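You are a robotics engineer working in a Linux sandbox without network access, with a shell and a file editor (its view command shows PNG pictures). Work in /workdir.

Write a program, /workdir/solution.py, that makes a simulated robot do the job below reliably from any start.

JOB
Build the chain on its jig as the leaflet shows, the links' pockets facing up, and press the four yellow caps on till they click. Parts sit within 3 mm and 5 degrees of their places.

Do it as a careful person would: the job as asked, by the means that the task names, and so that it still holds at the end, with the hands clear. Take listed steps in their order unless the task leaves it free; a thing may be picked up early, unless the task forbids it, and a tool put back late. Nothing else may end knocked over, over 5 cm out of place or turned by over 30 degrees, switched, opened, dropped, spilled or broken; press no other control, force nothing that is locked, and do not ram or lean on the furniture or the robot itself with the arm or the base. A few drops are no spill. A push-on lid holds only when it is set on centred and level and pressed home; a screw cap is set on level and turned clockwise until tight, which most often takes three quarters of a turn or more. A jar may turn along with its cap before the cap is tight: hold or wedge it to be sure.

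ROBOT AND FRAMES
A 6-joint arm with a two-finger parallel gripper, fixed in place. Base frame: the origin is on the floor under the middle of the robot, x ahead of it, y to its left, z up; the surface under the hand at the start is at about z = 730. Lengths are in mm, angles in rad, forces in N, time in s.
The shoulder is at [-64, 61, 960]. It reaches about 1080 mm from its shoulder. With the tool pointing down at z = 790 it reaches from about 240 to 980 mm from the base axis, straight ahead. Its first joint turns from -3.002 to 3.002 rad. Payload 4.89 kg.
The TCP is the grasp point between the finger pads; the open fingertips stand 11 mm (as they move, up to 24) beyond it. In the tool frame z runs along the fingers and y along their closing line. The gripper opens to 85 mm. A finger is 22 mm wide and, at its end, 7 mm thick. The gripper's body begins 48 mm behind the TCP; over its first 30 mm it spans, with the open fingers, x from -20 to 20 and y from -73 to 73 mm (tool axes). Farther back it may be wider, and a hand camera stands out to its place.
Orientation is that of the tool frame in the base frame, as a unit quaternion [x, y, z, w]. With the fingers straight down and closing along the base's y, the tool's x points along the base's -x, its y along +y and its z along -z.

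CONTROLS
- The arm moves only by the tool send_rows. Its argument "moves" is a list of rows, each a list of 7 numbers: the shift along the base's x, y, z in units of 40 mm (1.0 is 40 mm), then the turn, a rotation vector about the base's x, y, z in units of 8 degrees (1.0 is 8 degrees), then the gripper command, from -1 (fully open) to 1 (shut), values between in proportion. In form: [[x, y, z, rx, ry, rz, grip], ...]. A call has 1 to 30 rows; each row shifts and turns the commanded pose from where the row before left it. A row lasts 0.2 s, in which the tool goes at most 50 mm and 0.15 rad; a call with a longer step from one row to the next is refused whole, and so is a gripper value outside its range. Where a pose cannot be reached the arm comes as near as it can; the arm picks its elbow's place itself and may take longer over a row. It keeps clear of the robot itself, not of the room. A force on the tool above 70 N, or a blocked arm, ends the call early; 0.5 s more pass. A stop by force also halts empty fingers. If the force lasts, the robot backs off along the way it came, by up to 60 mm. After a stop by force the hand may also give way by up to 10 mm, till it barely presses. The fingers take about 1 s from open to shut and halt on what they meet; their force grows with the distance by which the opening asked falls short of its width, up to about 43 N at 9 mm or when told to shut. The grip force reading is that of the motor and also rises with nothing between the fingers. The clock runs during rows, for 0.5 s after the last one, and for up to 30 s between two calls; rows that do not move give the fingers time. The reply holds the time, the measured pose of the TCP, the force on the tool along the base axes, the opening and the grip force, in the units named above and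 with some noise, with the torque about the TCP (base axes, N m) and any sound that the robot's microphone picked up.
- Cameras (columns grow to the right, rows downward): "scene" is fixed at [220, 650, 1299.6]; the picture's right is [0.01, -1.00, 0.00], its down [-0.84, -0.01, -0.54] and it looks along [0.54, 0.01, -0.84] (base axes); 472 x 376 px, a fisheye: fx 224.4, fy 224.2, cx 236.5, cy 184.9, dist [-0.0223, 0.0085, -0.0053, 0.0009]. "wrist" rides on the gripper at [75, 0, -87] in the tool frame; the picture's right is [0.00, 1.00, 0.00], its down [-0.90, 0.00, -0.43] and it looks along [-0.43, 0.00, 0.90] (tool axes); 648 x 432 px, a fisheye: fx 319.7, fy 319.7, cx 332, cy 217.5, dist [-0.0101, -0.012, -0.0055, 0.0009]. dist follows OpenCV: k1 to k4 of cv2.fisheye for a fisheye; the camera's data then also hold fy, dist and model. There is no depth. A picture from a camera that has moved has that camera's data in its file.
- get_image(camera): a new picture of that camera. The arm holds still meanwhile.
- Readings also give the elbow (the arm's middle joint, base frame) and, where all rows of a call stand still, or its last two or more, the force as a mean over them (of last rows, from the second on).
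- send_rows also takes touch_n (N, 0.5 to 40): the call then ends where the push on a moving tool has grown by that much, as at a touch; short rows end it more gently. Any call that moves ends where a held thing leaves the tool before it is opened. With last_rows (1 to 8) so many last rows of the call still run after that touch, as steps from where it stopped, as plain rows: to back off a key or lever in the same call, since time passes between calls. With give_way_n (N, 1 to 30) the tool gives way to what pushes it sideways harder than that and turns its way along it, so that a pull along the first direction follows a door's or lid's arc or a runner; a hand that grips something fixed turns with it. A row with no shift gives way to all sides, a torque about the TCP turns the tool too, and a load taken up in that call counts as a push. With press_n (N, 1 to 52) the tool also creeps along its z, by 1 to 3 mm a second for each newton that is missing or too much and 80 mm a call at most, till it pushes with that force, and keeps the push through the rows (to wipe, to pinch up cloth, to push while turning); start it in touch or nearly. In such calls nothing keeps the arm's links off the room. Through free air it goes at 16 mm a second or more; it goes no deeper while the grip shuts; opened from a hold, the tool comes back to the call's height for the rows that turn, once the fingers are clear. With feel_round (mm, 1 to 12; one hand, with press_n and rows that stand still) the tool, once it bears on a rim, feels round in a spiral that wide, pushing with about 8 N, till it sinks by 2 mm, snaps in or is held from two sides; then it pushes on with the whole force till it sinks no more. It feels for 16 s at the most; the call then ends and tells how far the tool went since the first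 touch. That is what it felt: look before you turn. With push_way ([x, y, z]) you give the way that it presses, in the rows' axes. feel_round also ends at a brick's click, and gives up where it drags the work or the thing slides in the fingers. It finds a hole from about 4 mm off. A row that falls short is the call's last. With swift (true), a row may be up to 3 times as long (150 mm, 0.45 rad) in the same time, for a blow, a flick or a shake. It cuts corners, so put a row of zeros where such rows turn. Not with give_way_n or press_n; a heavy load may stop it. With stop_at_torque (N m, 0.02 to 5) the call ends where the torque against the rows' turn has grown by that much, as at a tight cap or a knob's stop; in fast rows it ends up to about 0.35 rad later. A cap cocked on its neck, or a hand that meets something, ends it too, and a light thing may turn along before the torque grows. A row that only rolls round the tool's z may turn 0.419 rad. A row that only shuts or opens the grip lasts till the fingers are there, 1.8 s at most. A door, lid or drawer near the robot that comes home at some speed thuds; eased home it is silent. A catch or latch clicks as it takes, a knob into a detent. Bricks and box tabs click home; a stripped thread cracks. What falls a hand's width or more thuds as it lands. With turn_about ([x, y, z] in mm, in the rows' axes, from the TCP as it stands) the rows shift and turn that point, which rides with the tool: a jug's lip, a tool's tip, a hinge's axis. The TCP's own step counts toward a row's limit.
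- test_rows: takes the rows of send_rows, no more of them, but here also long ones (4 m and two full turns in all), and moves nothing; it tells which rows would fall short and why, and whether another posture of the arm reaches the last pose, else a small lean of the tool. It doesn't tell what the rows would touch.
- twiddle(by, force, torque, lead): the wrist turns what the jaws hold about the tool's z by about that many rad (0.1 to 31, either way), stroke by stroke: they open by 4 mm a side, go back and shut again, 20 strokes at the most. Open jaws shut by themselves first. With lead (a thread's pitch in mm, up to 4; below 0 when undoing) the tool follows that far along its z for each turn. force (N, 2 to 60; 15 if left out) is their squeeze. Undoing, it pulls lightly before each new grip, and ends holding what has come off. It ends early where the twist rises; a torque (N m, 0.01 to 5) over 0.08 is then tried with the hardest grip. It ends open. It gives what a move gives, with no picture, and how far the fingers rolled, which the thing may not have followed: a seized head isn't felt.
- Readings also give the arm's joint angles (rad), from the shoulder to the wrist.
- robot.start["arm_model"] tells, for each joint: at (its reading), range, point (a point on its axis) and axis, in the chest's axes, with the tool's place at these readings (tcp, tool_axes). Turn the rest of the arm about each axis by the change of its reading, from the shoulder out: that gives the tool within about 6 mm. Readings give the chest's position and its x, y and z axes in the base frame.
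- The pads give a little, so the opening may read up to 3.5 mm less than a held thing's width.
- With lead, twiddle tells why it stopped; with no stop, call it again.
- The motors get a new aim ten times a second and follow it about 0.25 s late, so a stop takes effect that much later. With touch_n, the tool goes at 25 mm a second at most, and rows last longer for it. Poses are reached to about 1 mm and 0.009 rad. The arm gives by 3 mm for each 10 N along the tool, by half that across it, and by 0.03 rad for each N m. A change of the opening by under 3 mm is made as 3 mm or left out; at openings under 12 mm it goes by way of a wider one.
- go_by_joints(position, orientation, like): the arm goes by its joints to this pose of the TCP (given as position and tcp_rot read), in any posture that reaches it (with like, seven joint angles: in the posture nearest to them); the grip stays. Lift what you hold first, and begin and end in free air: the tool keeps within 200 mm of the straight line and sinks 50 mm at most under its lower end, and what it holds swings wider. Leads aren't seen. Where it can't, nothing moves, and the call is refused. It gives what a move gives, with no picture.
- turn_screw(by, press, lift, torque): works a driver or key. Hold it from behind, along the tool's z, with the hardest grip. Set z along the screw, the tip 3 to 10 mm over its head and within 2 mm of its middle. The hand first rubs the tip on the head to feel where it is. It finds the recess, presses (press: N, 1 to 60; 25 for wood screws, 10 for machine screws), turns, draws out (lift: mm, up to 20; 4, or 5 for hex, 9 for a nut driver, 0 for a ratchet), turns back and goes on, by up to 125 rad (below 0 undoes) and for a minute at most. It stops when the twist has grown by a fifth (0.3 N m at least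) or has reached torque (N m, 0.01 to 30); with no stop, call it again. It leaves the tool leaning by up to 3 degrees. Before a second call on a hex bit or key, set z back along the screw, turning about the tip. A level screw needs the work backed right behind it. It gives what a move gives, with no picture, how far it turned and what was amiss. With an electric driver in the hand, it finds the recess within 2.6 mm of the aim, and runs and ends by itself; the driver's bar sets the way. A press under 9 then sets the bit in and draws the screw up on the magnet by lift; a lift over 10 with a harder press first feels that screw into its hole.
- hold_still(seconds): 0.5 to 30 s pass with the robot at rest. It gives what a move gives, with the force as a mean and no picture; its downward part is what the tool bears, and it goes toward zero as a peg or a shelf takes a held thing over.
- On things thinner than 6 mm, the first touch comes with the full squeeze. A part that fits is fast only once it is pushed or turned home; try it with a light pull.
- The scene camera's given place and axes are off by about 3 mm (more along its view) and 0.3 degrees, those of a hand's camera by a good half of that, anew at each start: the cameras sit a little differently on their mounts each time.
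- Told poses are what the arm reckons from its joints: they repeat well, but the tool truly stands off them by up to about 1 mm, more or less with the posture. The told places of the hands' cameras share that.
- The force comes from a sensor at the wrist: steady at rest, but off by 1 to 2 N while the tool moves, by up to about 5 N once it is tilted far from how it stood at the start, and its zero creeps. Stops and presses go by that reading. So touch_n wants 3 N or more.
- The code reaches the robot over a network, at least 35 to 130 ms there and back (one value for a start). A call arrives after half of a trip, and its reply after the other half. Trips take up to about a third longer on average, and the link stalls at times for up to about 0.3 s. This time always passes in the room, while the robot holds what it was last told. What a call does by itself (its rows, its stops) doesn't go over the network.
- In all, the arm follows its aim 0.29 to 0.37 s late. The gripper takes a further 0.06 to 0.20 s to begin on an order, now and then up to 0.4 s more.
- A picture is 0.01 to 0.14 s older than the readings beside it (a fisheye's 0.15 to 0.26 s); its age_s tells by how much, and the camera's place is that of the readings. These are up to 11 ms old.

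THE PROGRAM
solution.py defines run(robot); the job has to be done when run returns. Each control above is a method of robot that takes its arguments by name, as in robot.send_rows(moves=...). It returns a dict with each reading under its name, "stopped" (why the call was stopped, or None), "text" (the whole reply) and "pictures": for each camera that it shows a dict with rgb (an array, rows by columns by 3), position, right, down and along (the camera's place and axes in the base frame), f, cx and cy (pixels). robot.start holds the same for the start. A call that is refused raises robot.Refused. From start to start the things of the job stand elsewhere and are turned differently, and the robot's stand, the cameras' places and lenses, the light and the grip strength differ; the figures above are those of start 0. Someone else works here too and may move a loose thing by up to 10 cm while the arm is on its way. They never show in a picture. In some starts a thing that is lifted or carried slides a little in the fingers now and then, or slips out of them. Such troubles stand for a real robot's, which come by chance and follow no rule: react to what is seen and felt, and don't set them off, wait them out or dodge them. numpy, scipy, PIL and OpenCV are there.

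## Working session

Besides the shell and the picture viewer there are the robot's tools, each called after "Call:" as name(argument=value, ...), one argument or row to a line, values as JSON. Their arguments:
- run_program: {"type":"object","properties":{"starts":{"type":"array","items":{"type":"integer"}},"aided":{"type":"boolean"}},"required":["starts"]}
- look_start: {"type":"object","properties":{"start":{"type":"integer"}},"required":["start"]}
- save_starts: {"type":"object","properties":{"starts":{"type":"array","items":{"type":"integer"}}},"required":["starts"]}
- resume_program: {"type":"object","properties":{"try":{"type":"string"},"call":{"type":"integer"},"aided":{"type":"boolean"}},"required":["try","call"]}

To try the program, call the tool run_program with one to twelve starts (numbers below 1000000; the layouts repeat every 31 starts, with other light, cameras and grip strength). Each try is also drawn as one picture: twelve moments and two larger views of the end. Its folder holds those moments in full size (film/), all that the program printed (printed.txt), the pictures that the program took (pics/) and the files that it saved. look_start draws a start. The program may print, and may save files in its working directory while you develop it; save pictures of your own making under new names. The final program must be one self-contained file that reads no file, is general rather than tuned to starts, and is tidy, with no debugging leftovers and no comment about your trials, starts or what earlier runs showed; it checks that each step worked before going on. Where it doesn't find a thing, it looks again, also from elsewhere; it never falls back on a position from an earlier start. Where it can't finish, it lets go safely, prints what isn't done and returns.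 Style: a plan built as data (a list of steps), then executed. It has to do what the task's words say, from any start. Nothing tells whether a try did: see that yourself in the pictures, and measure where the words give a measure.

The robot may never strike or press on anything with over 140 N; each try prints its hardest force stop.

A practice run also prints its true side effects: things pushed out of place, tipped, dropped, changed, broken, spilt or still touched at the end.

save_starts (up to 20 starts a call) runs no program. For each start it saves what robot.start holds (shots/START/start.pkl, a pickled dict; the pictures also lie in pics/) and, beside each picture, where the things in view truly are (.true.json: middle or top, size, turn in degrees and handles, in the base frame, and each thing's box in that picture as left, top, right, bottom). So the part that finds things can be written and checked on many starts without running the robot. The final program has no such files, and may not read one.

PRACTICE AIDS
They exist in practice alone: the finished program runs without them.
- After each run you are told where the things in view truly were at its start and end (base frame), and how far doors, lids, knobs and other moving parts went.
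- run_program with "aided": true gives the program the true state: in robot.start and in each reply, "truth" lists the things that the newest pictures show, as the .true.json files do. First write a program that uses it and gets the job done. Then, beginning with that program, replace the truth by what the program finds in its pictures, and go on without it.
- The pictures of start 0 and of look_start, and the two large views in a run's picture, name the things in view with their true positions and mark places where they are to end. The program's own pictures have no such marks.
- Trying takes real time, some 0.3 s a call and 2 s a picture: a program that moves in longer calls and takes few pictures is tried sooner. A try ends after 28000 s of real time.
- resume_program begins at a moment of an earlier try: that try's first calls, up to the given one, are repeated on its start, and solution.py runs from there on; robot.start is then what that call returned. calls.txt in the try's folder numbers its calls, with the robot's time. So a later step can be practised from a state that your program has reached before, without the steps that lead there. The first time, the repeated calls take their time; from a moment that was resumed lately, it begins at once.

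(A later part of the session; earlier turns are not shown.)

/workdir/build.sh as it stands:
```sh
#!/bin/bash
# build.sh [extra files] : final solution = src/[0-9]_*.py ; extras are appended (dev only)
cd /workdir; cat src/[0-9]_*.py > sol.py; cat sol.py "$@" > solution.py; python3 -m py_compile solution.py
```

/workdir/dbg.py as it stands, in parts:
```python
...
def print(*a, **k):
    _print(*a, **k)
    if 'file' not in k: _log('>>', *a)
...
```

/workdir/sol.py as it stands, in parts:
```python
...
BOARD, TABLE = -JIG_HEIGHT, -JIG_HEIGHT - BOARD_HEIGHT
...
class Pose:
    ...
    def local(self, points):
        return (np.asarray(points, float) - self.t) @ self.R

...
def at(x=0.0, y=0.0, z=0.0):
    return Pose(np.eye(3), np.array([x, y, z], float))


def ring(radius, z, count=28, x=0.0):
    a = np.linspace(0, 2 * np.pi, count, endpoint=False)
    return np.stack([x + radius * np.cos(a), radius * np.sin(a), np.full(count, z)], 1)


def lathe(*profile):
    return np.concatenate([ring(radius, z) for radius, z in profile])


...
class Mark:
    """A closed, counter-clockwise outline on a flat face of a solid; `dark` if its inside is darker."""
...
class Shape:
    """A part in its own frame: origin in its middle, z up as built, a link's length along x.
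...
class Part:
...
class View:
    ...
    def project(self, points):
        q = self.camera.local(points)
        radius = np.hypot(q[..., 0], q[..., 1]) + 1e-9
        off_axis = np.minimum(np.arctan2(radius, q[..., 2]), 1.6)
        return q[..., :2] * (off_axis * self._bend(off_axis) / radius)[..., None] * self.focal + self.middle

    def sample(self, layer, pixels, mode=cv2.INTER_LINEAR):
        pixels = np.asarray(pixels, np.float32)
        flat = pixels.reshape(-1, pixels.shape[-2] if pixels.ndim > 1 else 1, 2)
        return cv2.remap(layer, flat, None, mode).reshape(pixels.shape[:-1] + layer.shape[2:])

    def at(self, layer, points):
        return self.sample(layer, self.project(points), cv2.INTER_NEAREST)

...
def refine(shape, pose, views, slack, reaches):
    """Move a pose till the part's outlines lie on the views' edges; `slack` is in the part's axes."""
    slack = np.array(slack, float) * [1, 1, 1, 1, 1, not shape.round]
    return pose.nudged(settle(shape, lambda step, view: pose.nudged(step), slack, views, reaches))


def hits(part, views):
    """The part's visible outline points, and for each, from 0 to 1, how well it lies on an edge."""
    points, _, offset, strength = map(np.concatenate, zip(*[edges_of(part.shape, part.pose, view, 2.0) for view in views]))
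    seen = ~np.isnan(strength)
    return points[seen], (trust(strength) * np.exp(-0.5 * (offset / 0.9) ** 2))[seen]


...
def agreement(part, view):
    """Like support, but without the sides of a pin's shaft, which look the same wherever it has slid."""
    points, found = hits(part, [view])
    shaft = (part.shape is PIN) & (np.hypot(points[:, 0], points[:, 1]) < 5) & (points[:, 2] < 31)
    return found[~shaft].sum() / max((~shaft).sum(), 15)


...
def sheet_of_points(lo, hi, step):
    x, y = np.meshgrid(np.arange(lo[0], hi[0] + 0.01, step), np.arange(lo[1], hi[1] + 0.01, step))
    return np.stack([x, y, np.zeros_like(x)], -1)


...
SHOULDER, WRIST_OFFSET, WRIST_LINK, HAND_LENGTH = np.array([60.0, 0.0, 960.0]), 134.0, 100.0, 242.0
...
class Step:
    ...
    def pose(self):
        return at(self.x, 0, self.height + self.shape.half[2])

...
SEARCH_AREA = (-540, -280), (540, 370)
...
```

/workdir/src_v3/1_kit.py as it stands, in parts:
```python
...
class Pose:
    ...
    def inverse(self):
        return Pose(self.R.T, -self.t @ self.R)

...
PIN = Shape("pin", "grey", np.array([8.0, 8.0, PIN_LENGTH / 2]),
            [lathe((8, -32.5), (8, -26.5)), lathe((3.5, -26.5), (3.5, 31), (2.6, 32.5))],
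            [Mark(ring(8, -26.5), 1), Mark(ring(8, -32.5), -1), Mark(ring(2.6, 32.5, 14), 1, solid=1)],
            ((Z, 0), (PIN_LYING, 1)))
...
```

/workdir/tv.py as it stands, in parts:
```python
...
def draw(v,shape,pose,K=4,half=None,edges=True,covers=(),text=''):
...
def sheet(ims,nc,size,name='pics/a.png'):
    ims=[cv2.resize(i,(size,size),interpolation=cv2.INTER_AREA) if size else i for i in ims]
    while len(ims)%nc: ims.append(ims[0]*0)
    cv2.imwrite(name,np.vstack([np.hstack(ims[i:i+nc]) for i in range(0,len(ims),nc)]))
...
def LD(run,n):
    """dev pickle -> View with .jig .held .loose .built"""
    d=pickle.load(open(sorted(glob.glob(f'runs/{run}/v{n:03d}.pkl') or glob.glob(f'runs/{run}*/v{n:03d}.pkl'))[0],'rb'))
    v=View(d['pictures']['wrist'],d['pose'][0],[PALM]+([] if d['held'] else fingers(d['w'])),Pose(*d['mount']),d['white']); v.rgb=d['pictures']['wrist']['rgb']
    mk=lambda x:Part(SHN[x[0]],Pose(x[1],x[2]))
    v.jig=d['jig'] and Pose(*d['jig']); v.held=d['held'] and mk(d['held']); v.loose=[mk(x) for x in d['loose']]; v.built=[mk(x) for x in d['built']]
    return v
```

View /workdir/pics/a.png

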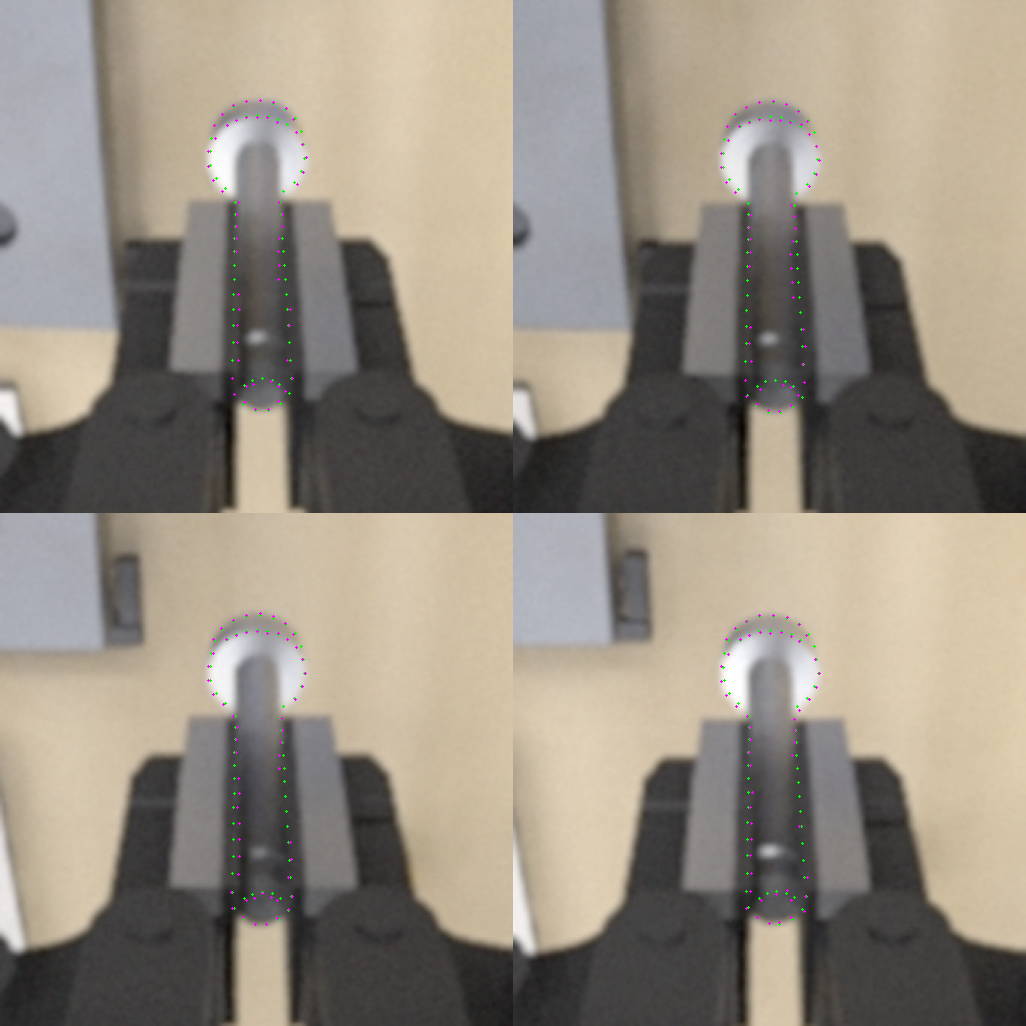

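```bash
cd /workdir && cat > t_dim.py <<'E'
from tv import *
import re,sol
def mk(h,r=8,tip=32.5):
    return Shape("pin","grey",np.array([8,8,32.5]),[lathe((r,-32.5),(r,-32.5+h)),lathe((3.5,-32.5+h),(3.5,tip-1.5),(2.6,tip))],
       [Mark(ring(r,-32.5+h),1),Mark(ring(r,-32.5),-1),Mark(ring(2.6,tip,14),1,solid=1)],((Z,0),))
H=[5,6,6.5,7,7.5,8,9]
ims=[]
for run in ['015_start8','015_start10','015_start14','013_start24','014_start16','014_start4','014_start18']:
    L=open(f'runs/{run}/log.txt').read().split('\n')
    for i,l in enumerate(L):
        if l.startswith('  = measure True pin') and re.search(r'T[012]$',l):
            p=np.array(re.search(r'\[(.*)\]',l).group(1).split(),float)
            ns=[int(x.split('v')[-1]) for x in L[i-5:i] if 'pic v' in x][-2:]
            vs=[LD(run,n) for n in ns]; jig=vs[0].jig
            if p[2]>12: continue
            out=[]
            for h in H:
                sol.PIN=S=mk(h)
                q=refine(S,jig*at(p[0],p[1],8.5),vs,(2,2,0,0.2,0.2,0),(3,2,2))
                pts,f=hits(Part(S,q),vs); head=np.hypot(pts[:,0],pts[:,1])>5
                out.append(f"{f[head].mean():.2f}")
            print(run,p,*out)
            if abs(p[1]+25)>10 and len(ims)<8:
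                sol.PIN=S=mk(6); q=refine(S,jig*at(p[0],p[1],8.5),vs,(2,2,0,0.2,0.2,0),(3,2,2)); ims+= [draw(v,S,q,K=5,half=45,edges=False) for v in vs]
sheet(ims,4,None)
E
python3 t_dim.py
```

```text
015_start8 [-199.8  -25.3    9.6] 0.64 0.65 0.69 0.70 0.74 0.75 0.74
015_start8 [200.5 -24.3   9.9] 0.70 0.65 0.69 0.71 0.74 0.75 0.76
015_start8 [-254.8  -25.3    9.7] 0.65 0.65 0.68 0.74 0.73 0.77 0.73
015_start8 [255.3 -24.2   9.7] 0.67 0.67 0.66 0.73 0.77 0.79 0.78
015_start10 [200.  -24.5   9.8] 0.65 0.65 0.72 0.76 0.78 0.80 0.77
015_start10 [-199.7  -25.2   10.2] 0.63 0.60 0.61 0.63 0.70 0.72 0.73
015_start10 [-254.6  -25.9   10.6] 0.63 0.60 0.60 0.60 0.61 0.65 0.70
015_start10 [254.9 -24.7  10.1] 0.66 0.63 0.65 0.68 0.70 0.73 0.75
015_start14 [-199.6  -25.7   10.3] 0.58 0.54 0.61 0.64 0.67 0.69 0.73
015_start14 [200.6 -25.3   9.6] 0.59 0.60 0.62 0.64 0.68 0.69 0.71
015_start14 [255.6 -25.4   8.5] 0.58 0.57 0.57 0.61 0.62 0.63 0.68
015_start14 [159.  159.1   8.5] 0.60 0.65 0.68 0.71 0.69 0.72 0.72
015_start14 [159.8 158.8   9.8] 0.58 0.64 0.70 0.71 0.71 0.73 0.72
015_start14 [-254.5  -25.8   10. ] 0.57 0.56 0.58 0.61 0.65 0.69 0.70
015_start14 [159.8 159.9   8.5] 0.53 0.63 0.62 0.66 0.69 0.68 0.67
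015_start14 [160.4 159.3   9.7] 0.55 0.65 0.65 0.70 0.67 0.73 0.68
013_start24 [-200.3  -25.3    8.5] 0.69 0.68 0.68 0.71 0.75 0.77 0.77
013_start24 [200.4 -25.   10.1] 0.66 0.71 0.70 0.71 0.73 0.76 0.78
013_start24 [-161.   120.1    8.5] 0.67 0.76 0.81 0.86 0.88 0.88 0.85
013_start24 [-255.5  -24.8    8.5] 0.74 0.79 0.82 0.81 0.80 0.78 0.74
013_start24 [255.1 -24.9   8.5] 0.69 0.74 0.79 0.81 0.83 0.82 0.76
013_start24 [ 59.3 201.2  10.1] 0.58 0.66 0.73 0.76 0.79 0.82 0.84
013_start24 [-140.8  119.8    8.5] 0.75 0.84 0.88 0.88 0.87 0.87 0.80
014_start16 [-199.9  -25.7    9.6] 0.65 0.64 0.69 0.72 0.76 0.77 0.78
014_start16 [200.2 -24.4   9.9] 0.66 0.65 0.66 0.70 0.73 0.76 0.76
014_start16 [255.2 -24.4   8.5] 0.69 0.71 0.71 0.72 0.74 0.75 0.74
014_start16 [-254.9  -25.9    8.5] 0.69 0.68 0.72 0.77 0.76 0.75 0.74
014_start16 [ 93.4 119.5   8.5] 0.64 0.73 0.77 0.80 0.82 0.81 0.76
014_start16 [ 81.8 121.    8.5] 0.75 0.82 0.81 0.81 0.79 0.77 0.71
014_start4 [-200.4  -24.9    8.5] 0.73 0.76 0.79 0.81 0.82 0.82 0.76
014_start4 [200.2 -25.4   8.5] 0.70 0.73 0.74 0.75 0.78 0.80 0.78
014_start4 [-256.2  -24.5    8.5] 0.74 0.75 0.74 0.74 0.75 0.76 0.75
014_start4 [255.4 -25.3   8.5] 0.73 0.75 0.78 0.81 0.83 0.83 0.81
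014_start4 [278.8 140.2   8.5] 0.72 0.80 0.81 0.83 0.85 0.84 0.79
014_start18 [-200.7  -25.2   10.3] 0.65 0.66 0.70 0.69 0.70 0.71 0.73
014_start18 [199.9 -25.    9.6] 0.70 0.71 0.75 0.77 0.78 0.79 0.77
014_start18 [255.3 -25.2   8.5] 0.71 0.78 0.80 0.81 0.81 0.83 0.80
014_start18 [-255.6  -25.     9.7] 0.70 0.69 0.70 0.72 0.76 0.80 0.77
014_start18 [300.4  80.1   8.5] 0.63 0.68 0.75 0.78 0.81 0.84 0.81
014_start18 [301.5  79.9   8.5] 0.70 0.79 0.83 0.87 0.90 0.90 0.87
```

View /workdir/pics/a.png

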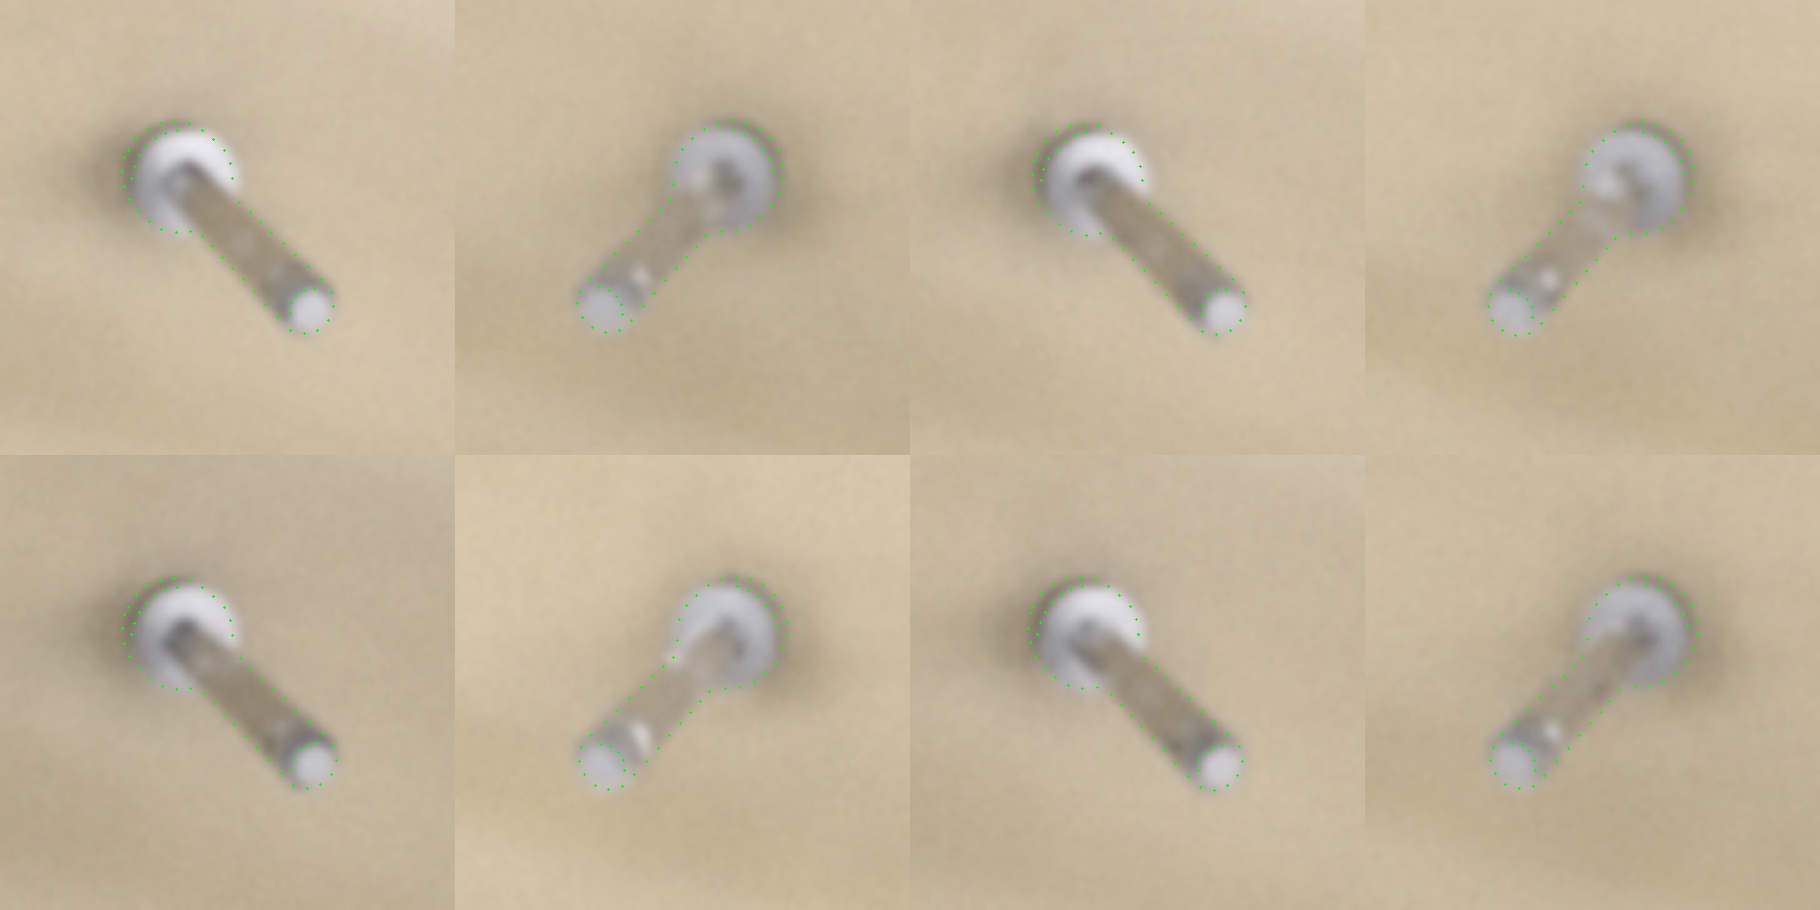

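```bash
cd /workdir && python3 - <<'E'
p='src/1_kit.py'; s=open(p).read()
s=s.replace('''[lathe((8, -32.5), (8, -26.5)), lathe((3.5, -26.5), (3.5, 31), (2.6, 32.5))],
            [Mark(ring(8, -26.5), 1),''','''[lathe((8, -32.5), (8, -24.5)), lathe((3.5, -24.5), (3.5, 31), (2.6, 32.5))],
            [Mark(ring(8, -24.5), 1),''').replace("-0.078","-0.081")
open(p,'w').write(s)
E
./build.sh
cat > t_dim2.py <<'E'
from tv import *
import re,sol
def mk(c,h=8,r=8,tip=32.5):
    return Shape("pin","grey",np.array([8,8,32.5]),[lathe((r-c,-32.5),(r,-32.5+c),(r,-32.5+h)),lathe((3.5,-32.5+h),(3.5,tip-1.5),(2.6,tip))],
       [Mark(ring(r,-32.5+h),1),Mark(ring(r,-32.5),-1),Mark(ring(2.6,tip,14),1,solid=1)],((Z,0),))
R=[]
for run in ['015_start8','015_start10','015_start14','013_start24','013_start29','013_start0','013_start13','013_start17','013_start30']:
    L=open(f'runs/{run}/log.txt').read().split('\n'); seen=set()
    for i,l in enumerate(L):
        if l.startswith('  = measure True'): me=l
        if l.startswith('  = pick') and 'pin' in me and re.search(r'T[012]$',me) and 'pic v' in L[i+2]:
            n=int(L[i+2].split('v')[-1]); v=LD(run,n); tp=np.array(re.search(r'-> \[(.*?)\]',L[i-1]).group(1).split(),float)
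            z=tp[2]-8.5; out=[]; row=[]
            for c,h in ((0.01,6),(0.01,8),(0.6,8),(1.2,8)):
                sol.PIN=S=mk(c,h); was=Pose(v.held.pose.R,np.r_[v.held.pose.t[:2],z])
                q=refine(S,v.tool*was,[v],(1.0, 0.6, 0.6, 0.3, 0.5, 0.5), (4, 2, 2)); t=(v.tool.inverse()*q)(-30*Z)-was(-30*Z)
                out.append(f"{t[0]:5.1f} {t[2]:5.1f} {agreement(Part(S,q),v):.2f} |"); row+=[t[0],t[2],agreement(Part(S,q),v)]
            R.append(row); print(run[4:],f"x{v.held.pose.t[0]:5.1f}",*out, 'toolx',(v.jig.R.T@v.tool.R[:,0])[0].round())
print(np.median(R,0).round(2))
E
python3 t_dim2.py
```

```text
start8 x -0.1  -0.1  -0.2 0.78 |   0.3  -0.2 0.79 |   0.5  -0.2 0.83 |   0.7  -0.3 0.83 | toolx -1.0
start8 x -0.2  -0.4  -0.0 0.76 |   0.0  -0.1 0.85 |   0.2  -0.1 0.88 |   0.3  -0.1 0.88 | toolx -1.0
start8 x -0.2  -0.3  -0.0 0.41 |   0.4  -0.1 0.38 |   0.3  -0.1 0.37 |   0.3  -0.1 0.37 | toolx -1.0
start8 x -0.6  -0.2  -0.2 0.72 |   0.2  -0.2 0.82 |   0.4  -0.2 0.85 |   0.5  -0.2 0.80 | toolx -1.0
start10 x -0.1  -0.6  -0.0 0.80 |  -0.1  -0.1 0.83 |  -0.0  -0.1 0.86 |   0.1  -0.1 0.87 | toolx -1.0
start10 x -0.2   0.0  -0.3 0.77 |   0.6  -0.2 0.73 |   0.8  -0.2 0.78 |   0.8  -0.2 0.76 | toolx -1.0
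start10 x -0.2  -0.2  -0.4 0.72 |   0.3  -0.2 0.71 |   0.4  -0.2 0.69 |   0.5  -0.1 0.67 | toolx -1.0
start10 x -0.4  -0.7  -0.2 0.66 |  -0.1  -0.2 0.73 |   0.0  -0.2 0.75 |   0.1  -0.2 0.73 | toolx -1.0
start14 x -0.2  -1.0  -0.4 0.79 |  -0.6  -0.4 0.79 |  -0.4  -0.4 0.81 |  -0.3  -0.3 0.76 | toolx -1.0
start14 x -0.5  -0.8  -0.2 0.75 |  -0.5  -0.2 0.81 |  -0.3  -0.2 0.81 |  -0.2  -0.2 0.79 | toolx -1.0
start14 x -0.4  -0.9  -0.1 0.67 |  -0.5  -0.1 0.71 |  -0.3  -0.1 0.76 |  -0.2  -0.2 0.77 | toolx -1.0
start14 x  0.2  -0.9  -0.1 0.66 |  -0.6  -0.1 0.72 |  -0.5  -0.1 0.73 |  -0.3  -0.1 0.74 | toolx -1.0
start14 x -0.6  -0.7  -0.2 0.72 |  -0.5  -0.3 0.69 |  -0.3  -0.3 0.73 |  -0.1  -0.3 0.75 | toolx -1.0
start14 x -0.6  -0.9  -0.3 0.73 |  -0.4  -0.3 0.71 |  -0.3  -0.3 0.75 |  -0.2  -0.3 0.75 | toolx -1.0
start14 x  0.4  -1.2  -0.2 0.66 |  -0.7  -0.2 0.73 |  -0.6  -0.2 0.76 |  -0.5  -0.3 0.76 | toolx -1.0
start14 x -0.7  -0.5  -0.1 0.73 |  -0.1  -0.1 0.74 |   0.1  -0.1 0.75 |   0.2  -0.2 0.75 | toolx -1.0
start24 x  0.3   0.8   0.1 0.35 |   0.8   0.1 0.38 |   0.8   0.1 0.36 |   0.4   0.0 0.26 | toolx -1.0
start24 x -0.5  -0.3  -0.3 0.78 |   0.2  -0.2 0.72 |   0.3   0.0 0.77 |   0.4   0.0 0.76 | toolx -1.0
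start24 x  0.2  -0.8  -0.2 0.76 |  -0.4  -0.2 0.83 |  -0.2  -0.2 0.87 |  -0.1  -0.2 0.87 | toolx -1.0
start24 x  0.0  -0.4  -0.0 0.75 |   0.0  -0.1 0.85 |   0.2  -0.1 0.88 |   0.3  -0.1 0.87 | toolx -1.0
start24 x  0.4  -0.9  -0.2 0.76 |  -0.5  -0.2 0.84 |  -0.3  -0.2 0.87 |  -0.2  -0.3 0.87 | toolx -1.0
start24 x -0.2  -0.7  -0.0 0.70 |  -0.3  -0.1 0.79 |  -0.1  -0.1 0.84 |   0.0  -0.1 0.85 | toolx -1.0
start29 x -0.0  -0.8  -0.4 0.79 |  -0.4  -0.4 0.75 |  -0.3  -0.5 0.78 |  -0.1  -0.5 0.77 | toolx 1.0
start29 x -0.4  -0.3  -0.5 0.77 |   0.2  -0.3 0.63 |   0.4  -0.2 0.65 |   0.4   0.0 0.73 | toolx 1.0
start29 x -0.5  -1.0  -0.1 0.80 |  -0.6  -0.1 0.83 |  -0.4  -0.2 0.89 |  -0.2  -0.2 0.85 | toolx 1.0
start29 x -0.4  -0.7  -0.0 0.77 |  -0.3  -0.1 0.82 |  -0.1  -0.2 0.86 |   0.0  -0.2 0.88 | toolx 1.0
start0 x  0.5  -0.2  -0.4 0.69 |   0.3  -0.1 0.73 |   0.5  -0.1 0.74 |   0.6  -0.1 0.74 | toolx -1.0
start0 x  0.5  -0.4  -0.4 0.76 |   0.1  -0.3 0.75 |   0.2  -0.2 0.73 |   0.4  -0.2 0.74 | toolx -1.0
start0 x -0.3  -0.6  -0.0 0.75 |  -0.2  -0.0 0.78 |  -0.0  -0.0 0.80 |   0.1  -0.1 0.80 | toolx -1.0
start0 x -0.6  -0.4  -0.0 0.75 |  -0.1  -0.0 0.81 |   0.1  -0.1 0.85 |   0.2  -0.1 0.86 | toolx -1.0
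start13 x -0.8  -0.5  -0.2 0.74 |  -0.1  -0.2 0.84 |   0.1  -0.2 0.85 |   0.2  -0.2 0.82 | toolx -1.0
start13 x  0.1  -0.4  -0.1 0.76 |  -0.0  -0.2 0.82 |   0.1  -0.2 0.86 |   0.3  -0.2 0.86 | toolx -1.0
start13 x  0.3  -0.8  -0.1 0.75 |  -0.3  -0.2 0.85 |  -0.2  -0.1 0.85 |  -0.1  -0.2 0.83 | toolx -1.0
start13 x  0.4  -0.7   0.0 0.73 |  -0.3   0.0 0.84 |  -0.1   0.0 0.87 |  -0.0  -0.0 0.87 | toolx -1.0
start17 x -0.4  -0.2  -0.4 0.84 |   0.4  -0.3 0.78 |   0.5  -0.4 0.78 |   0.7  -0.3 0.75 | toolx 1.0
start17 x -0.3  -0.2  -0.4 0.85 |   0.3  -0.3 0.77 |   0.5  -0.3 0.76 |   0.6  -0.3 0.75 | toolx 1.0
start17 x -0.2  -0.6   0.0 0.79 |  -0.3  -0.0 0.87 |  -0.1  -0.1 0.89 |   0.0  -0.1 0.90 | toolx 1.0
start17 x  0.2  -0.5   0.0 0.82 |  -0.1  -0.0 0.83 |   0.1  -0.0 0.87 |   0.2  -0.1 0.87 | toolx 1.0
start30 x  0.4  -0.4  -0.1 0.75 |   0.1  -0.1 0.80 |   0.2  -0.2 0.82 |   0.4  -0.2 0.81 | toolx -1.0
start30 x -0.4   0.2  -0.3 0.79 |   0.7  -0.2 0.74 |   0.8  -0.2 0.75 |   0.9  -0.2 0.73 | toolx -1.0
start30 x  0.1  -0.4  -0.3 0.78 |   0.1  -0.3 0.81 |   0.3  -0.3 0.82 |   0.4  -0.4 0.81 | toolx -1.0
start30 x -0.1  -0.0  -0.3 0.69 |   0.6  -0.1 0.69 |   0.7  -0.1 0.68 |   0.7  -0.0 0.66 | toolx -1.0
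[-0.5  -0.17  0.75 -0.06 -0.17  0.78  0.08 -0.17  0.8   0.21 -0.18  0.78]
```

```bash
cd /workdir && python3 - <<'E'
p='src/1_kit.py'; s=open(p).read()
s=s.replace("[lathe((8, -32.5), (8, -24.5)),","[lathe((7.4, -32.5), (8, -31.9), (8, -24.5)),").replace("Mark(ring(8, -32.5), -1)","Mark(ring(7.7, -32.2), -1)")
open(p,'w').write(s)
E
ls runs/014_start16/film | head -20; python3 -c "
from PIL import Image
a=Image.open('/workdir/runs/014_start16/film.png'); print(a.size)"
```

```text
00_0s.png
01_50s.png
02_86s.png
03_165s.png
04_236s.png
05_347s.png
06_452s.png
07_631s.png
08_893s.png
09_1118s.png
10_1312s.png
11_1527s.png
(1280, 1000)
```

View /workdir/runs/014_start16/film.png

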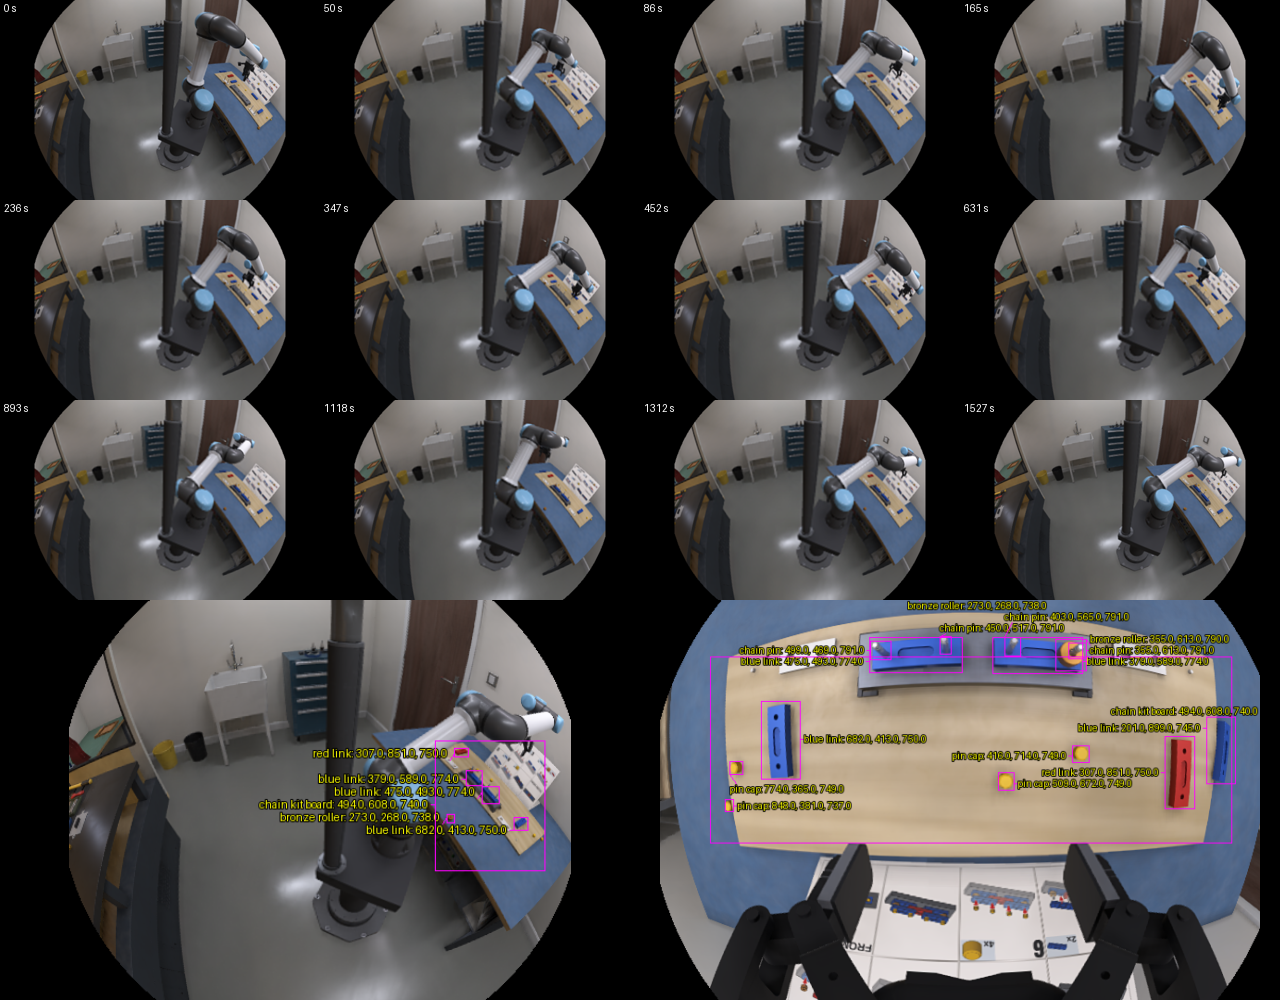

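```bash
cd /workdir && ./build.sh && grep -n "pic v\|survey" runs/014_start16/log.txt | tail -14 | cut -c1-100; cat > t_map.py <<'E'
from tv import *
import sys
run=sys.argv[1]; ns=list(map(int,sys.argv[2:])); vs=[LD(run,n) for n in ns]; jig=vs[0].jig
P=sheet_of_points((-1000,-600),(1000,700),2.0); P[...,2]=TABLE
acc=np.zeros(P.shape[:2]+(3,)); best=np.full(P.shape[:2],1e9)
for v in vs:
    px=v.project(jig(P)); c=v.sample(v.clear,px,cv2.INTER_NEAREST)>0; d=np.linalg.norm(jig(P)-v.camera.t,axis=-1); m=c&(d<best)
    acc[m]=v.sample(v.image,px)[m]; best[m]=d[m]
im=np.ascontiguousarray(acc[::-1,:,::-1].astype(np.uint8))
f=lambda x,y:(int((x+1000)/2),int((700-y)/2))
cv2.rectangle(im,f(*SEARCH_AREA[0]),f(*SEARCH_AREA[1]),(0,255,0),1)
for x in range(-1000,1001,200): cv2.putText(im,str(x),f(x,-580),0,0.4,(0,255,255))
for y in range(-400,701,200): cv2.putText(im,str(y),f(-990,y),0,0.4,(0,255,255))
cv2.circle(im,f(*jig.local(SHOULDER)[:2]),int(950/2),(0,0,255),1)
cv2.imwrite('pics/a.png',im)
E
N=$(ls runs/014_start16/v*.pkl | tail -1 | sed 's/.*v0*\([0-9]*\).pkl/\1/'); python3 t_map.py 014_start16 $(seq $((N-5)) $N)
```

```text
825:      c624 pic v198
826:  = survey 7 blue link[-412.8   93.7  -20.3]T21 blue link[270.2  91.  -16. ]T0 red link[-304.5  
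832:      c629 pic v199
837:      c631 pic v200
839:      c633 pic v201
841:      c635 pic v202
842:  = survey 7 blue link[-414.2   94.1  -21.7]T20 blue link[270.6  90.6 -16. ]T0 red link[-304.9  
844:      c637 pic v203
846:      c639 pic v204
848:      c641 pic v205
850:      c643 pic v206
852:      c645 pic v207
854:      c647 pic v208
855:  = survey 7 blue link[-413.3   93.7  -20.8]T20 blue link[270.2  91.1 -16. ]T0 red link[-304.7  
```

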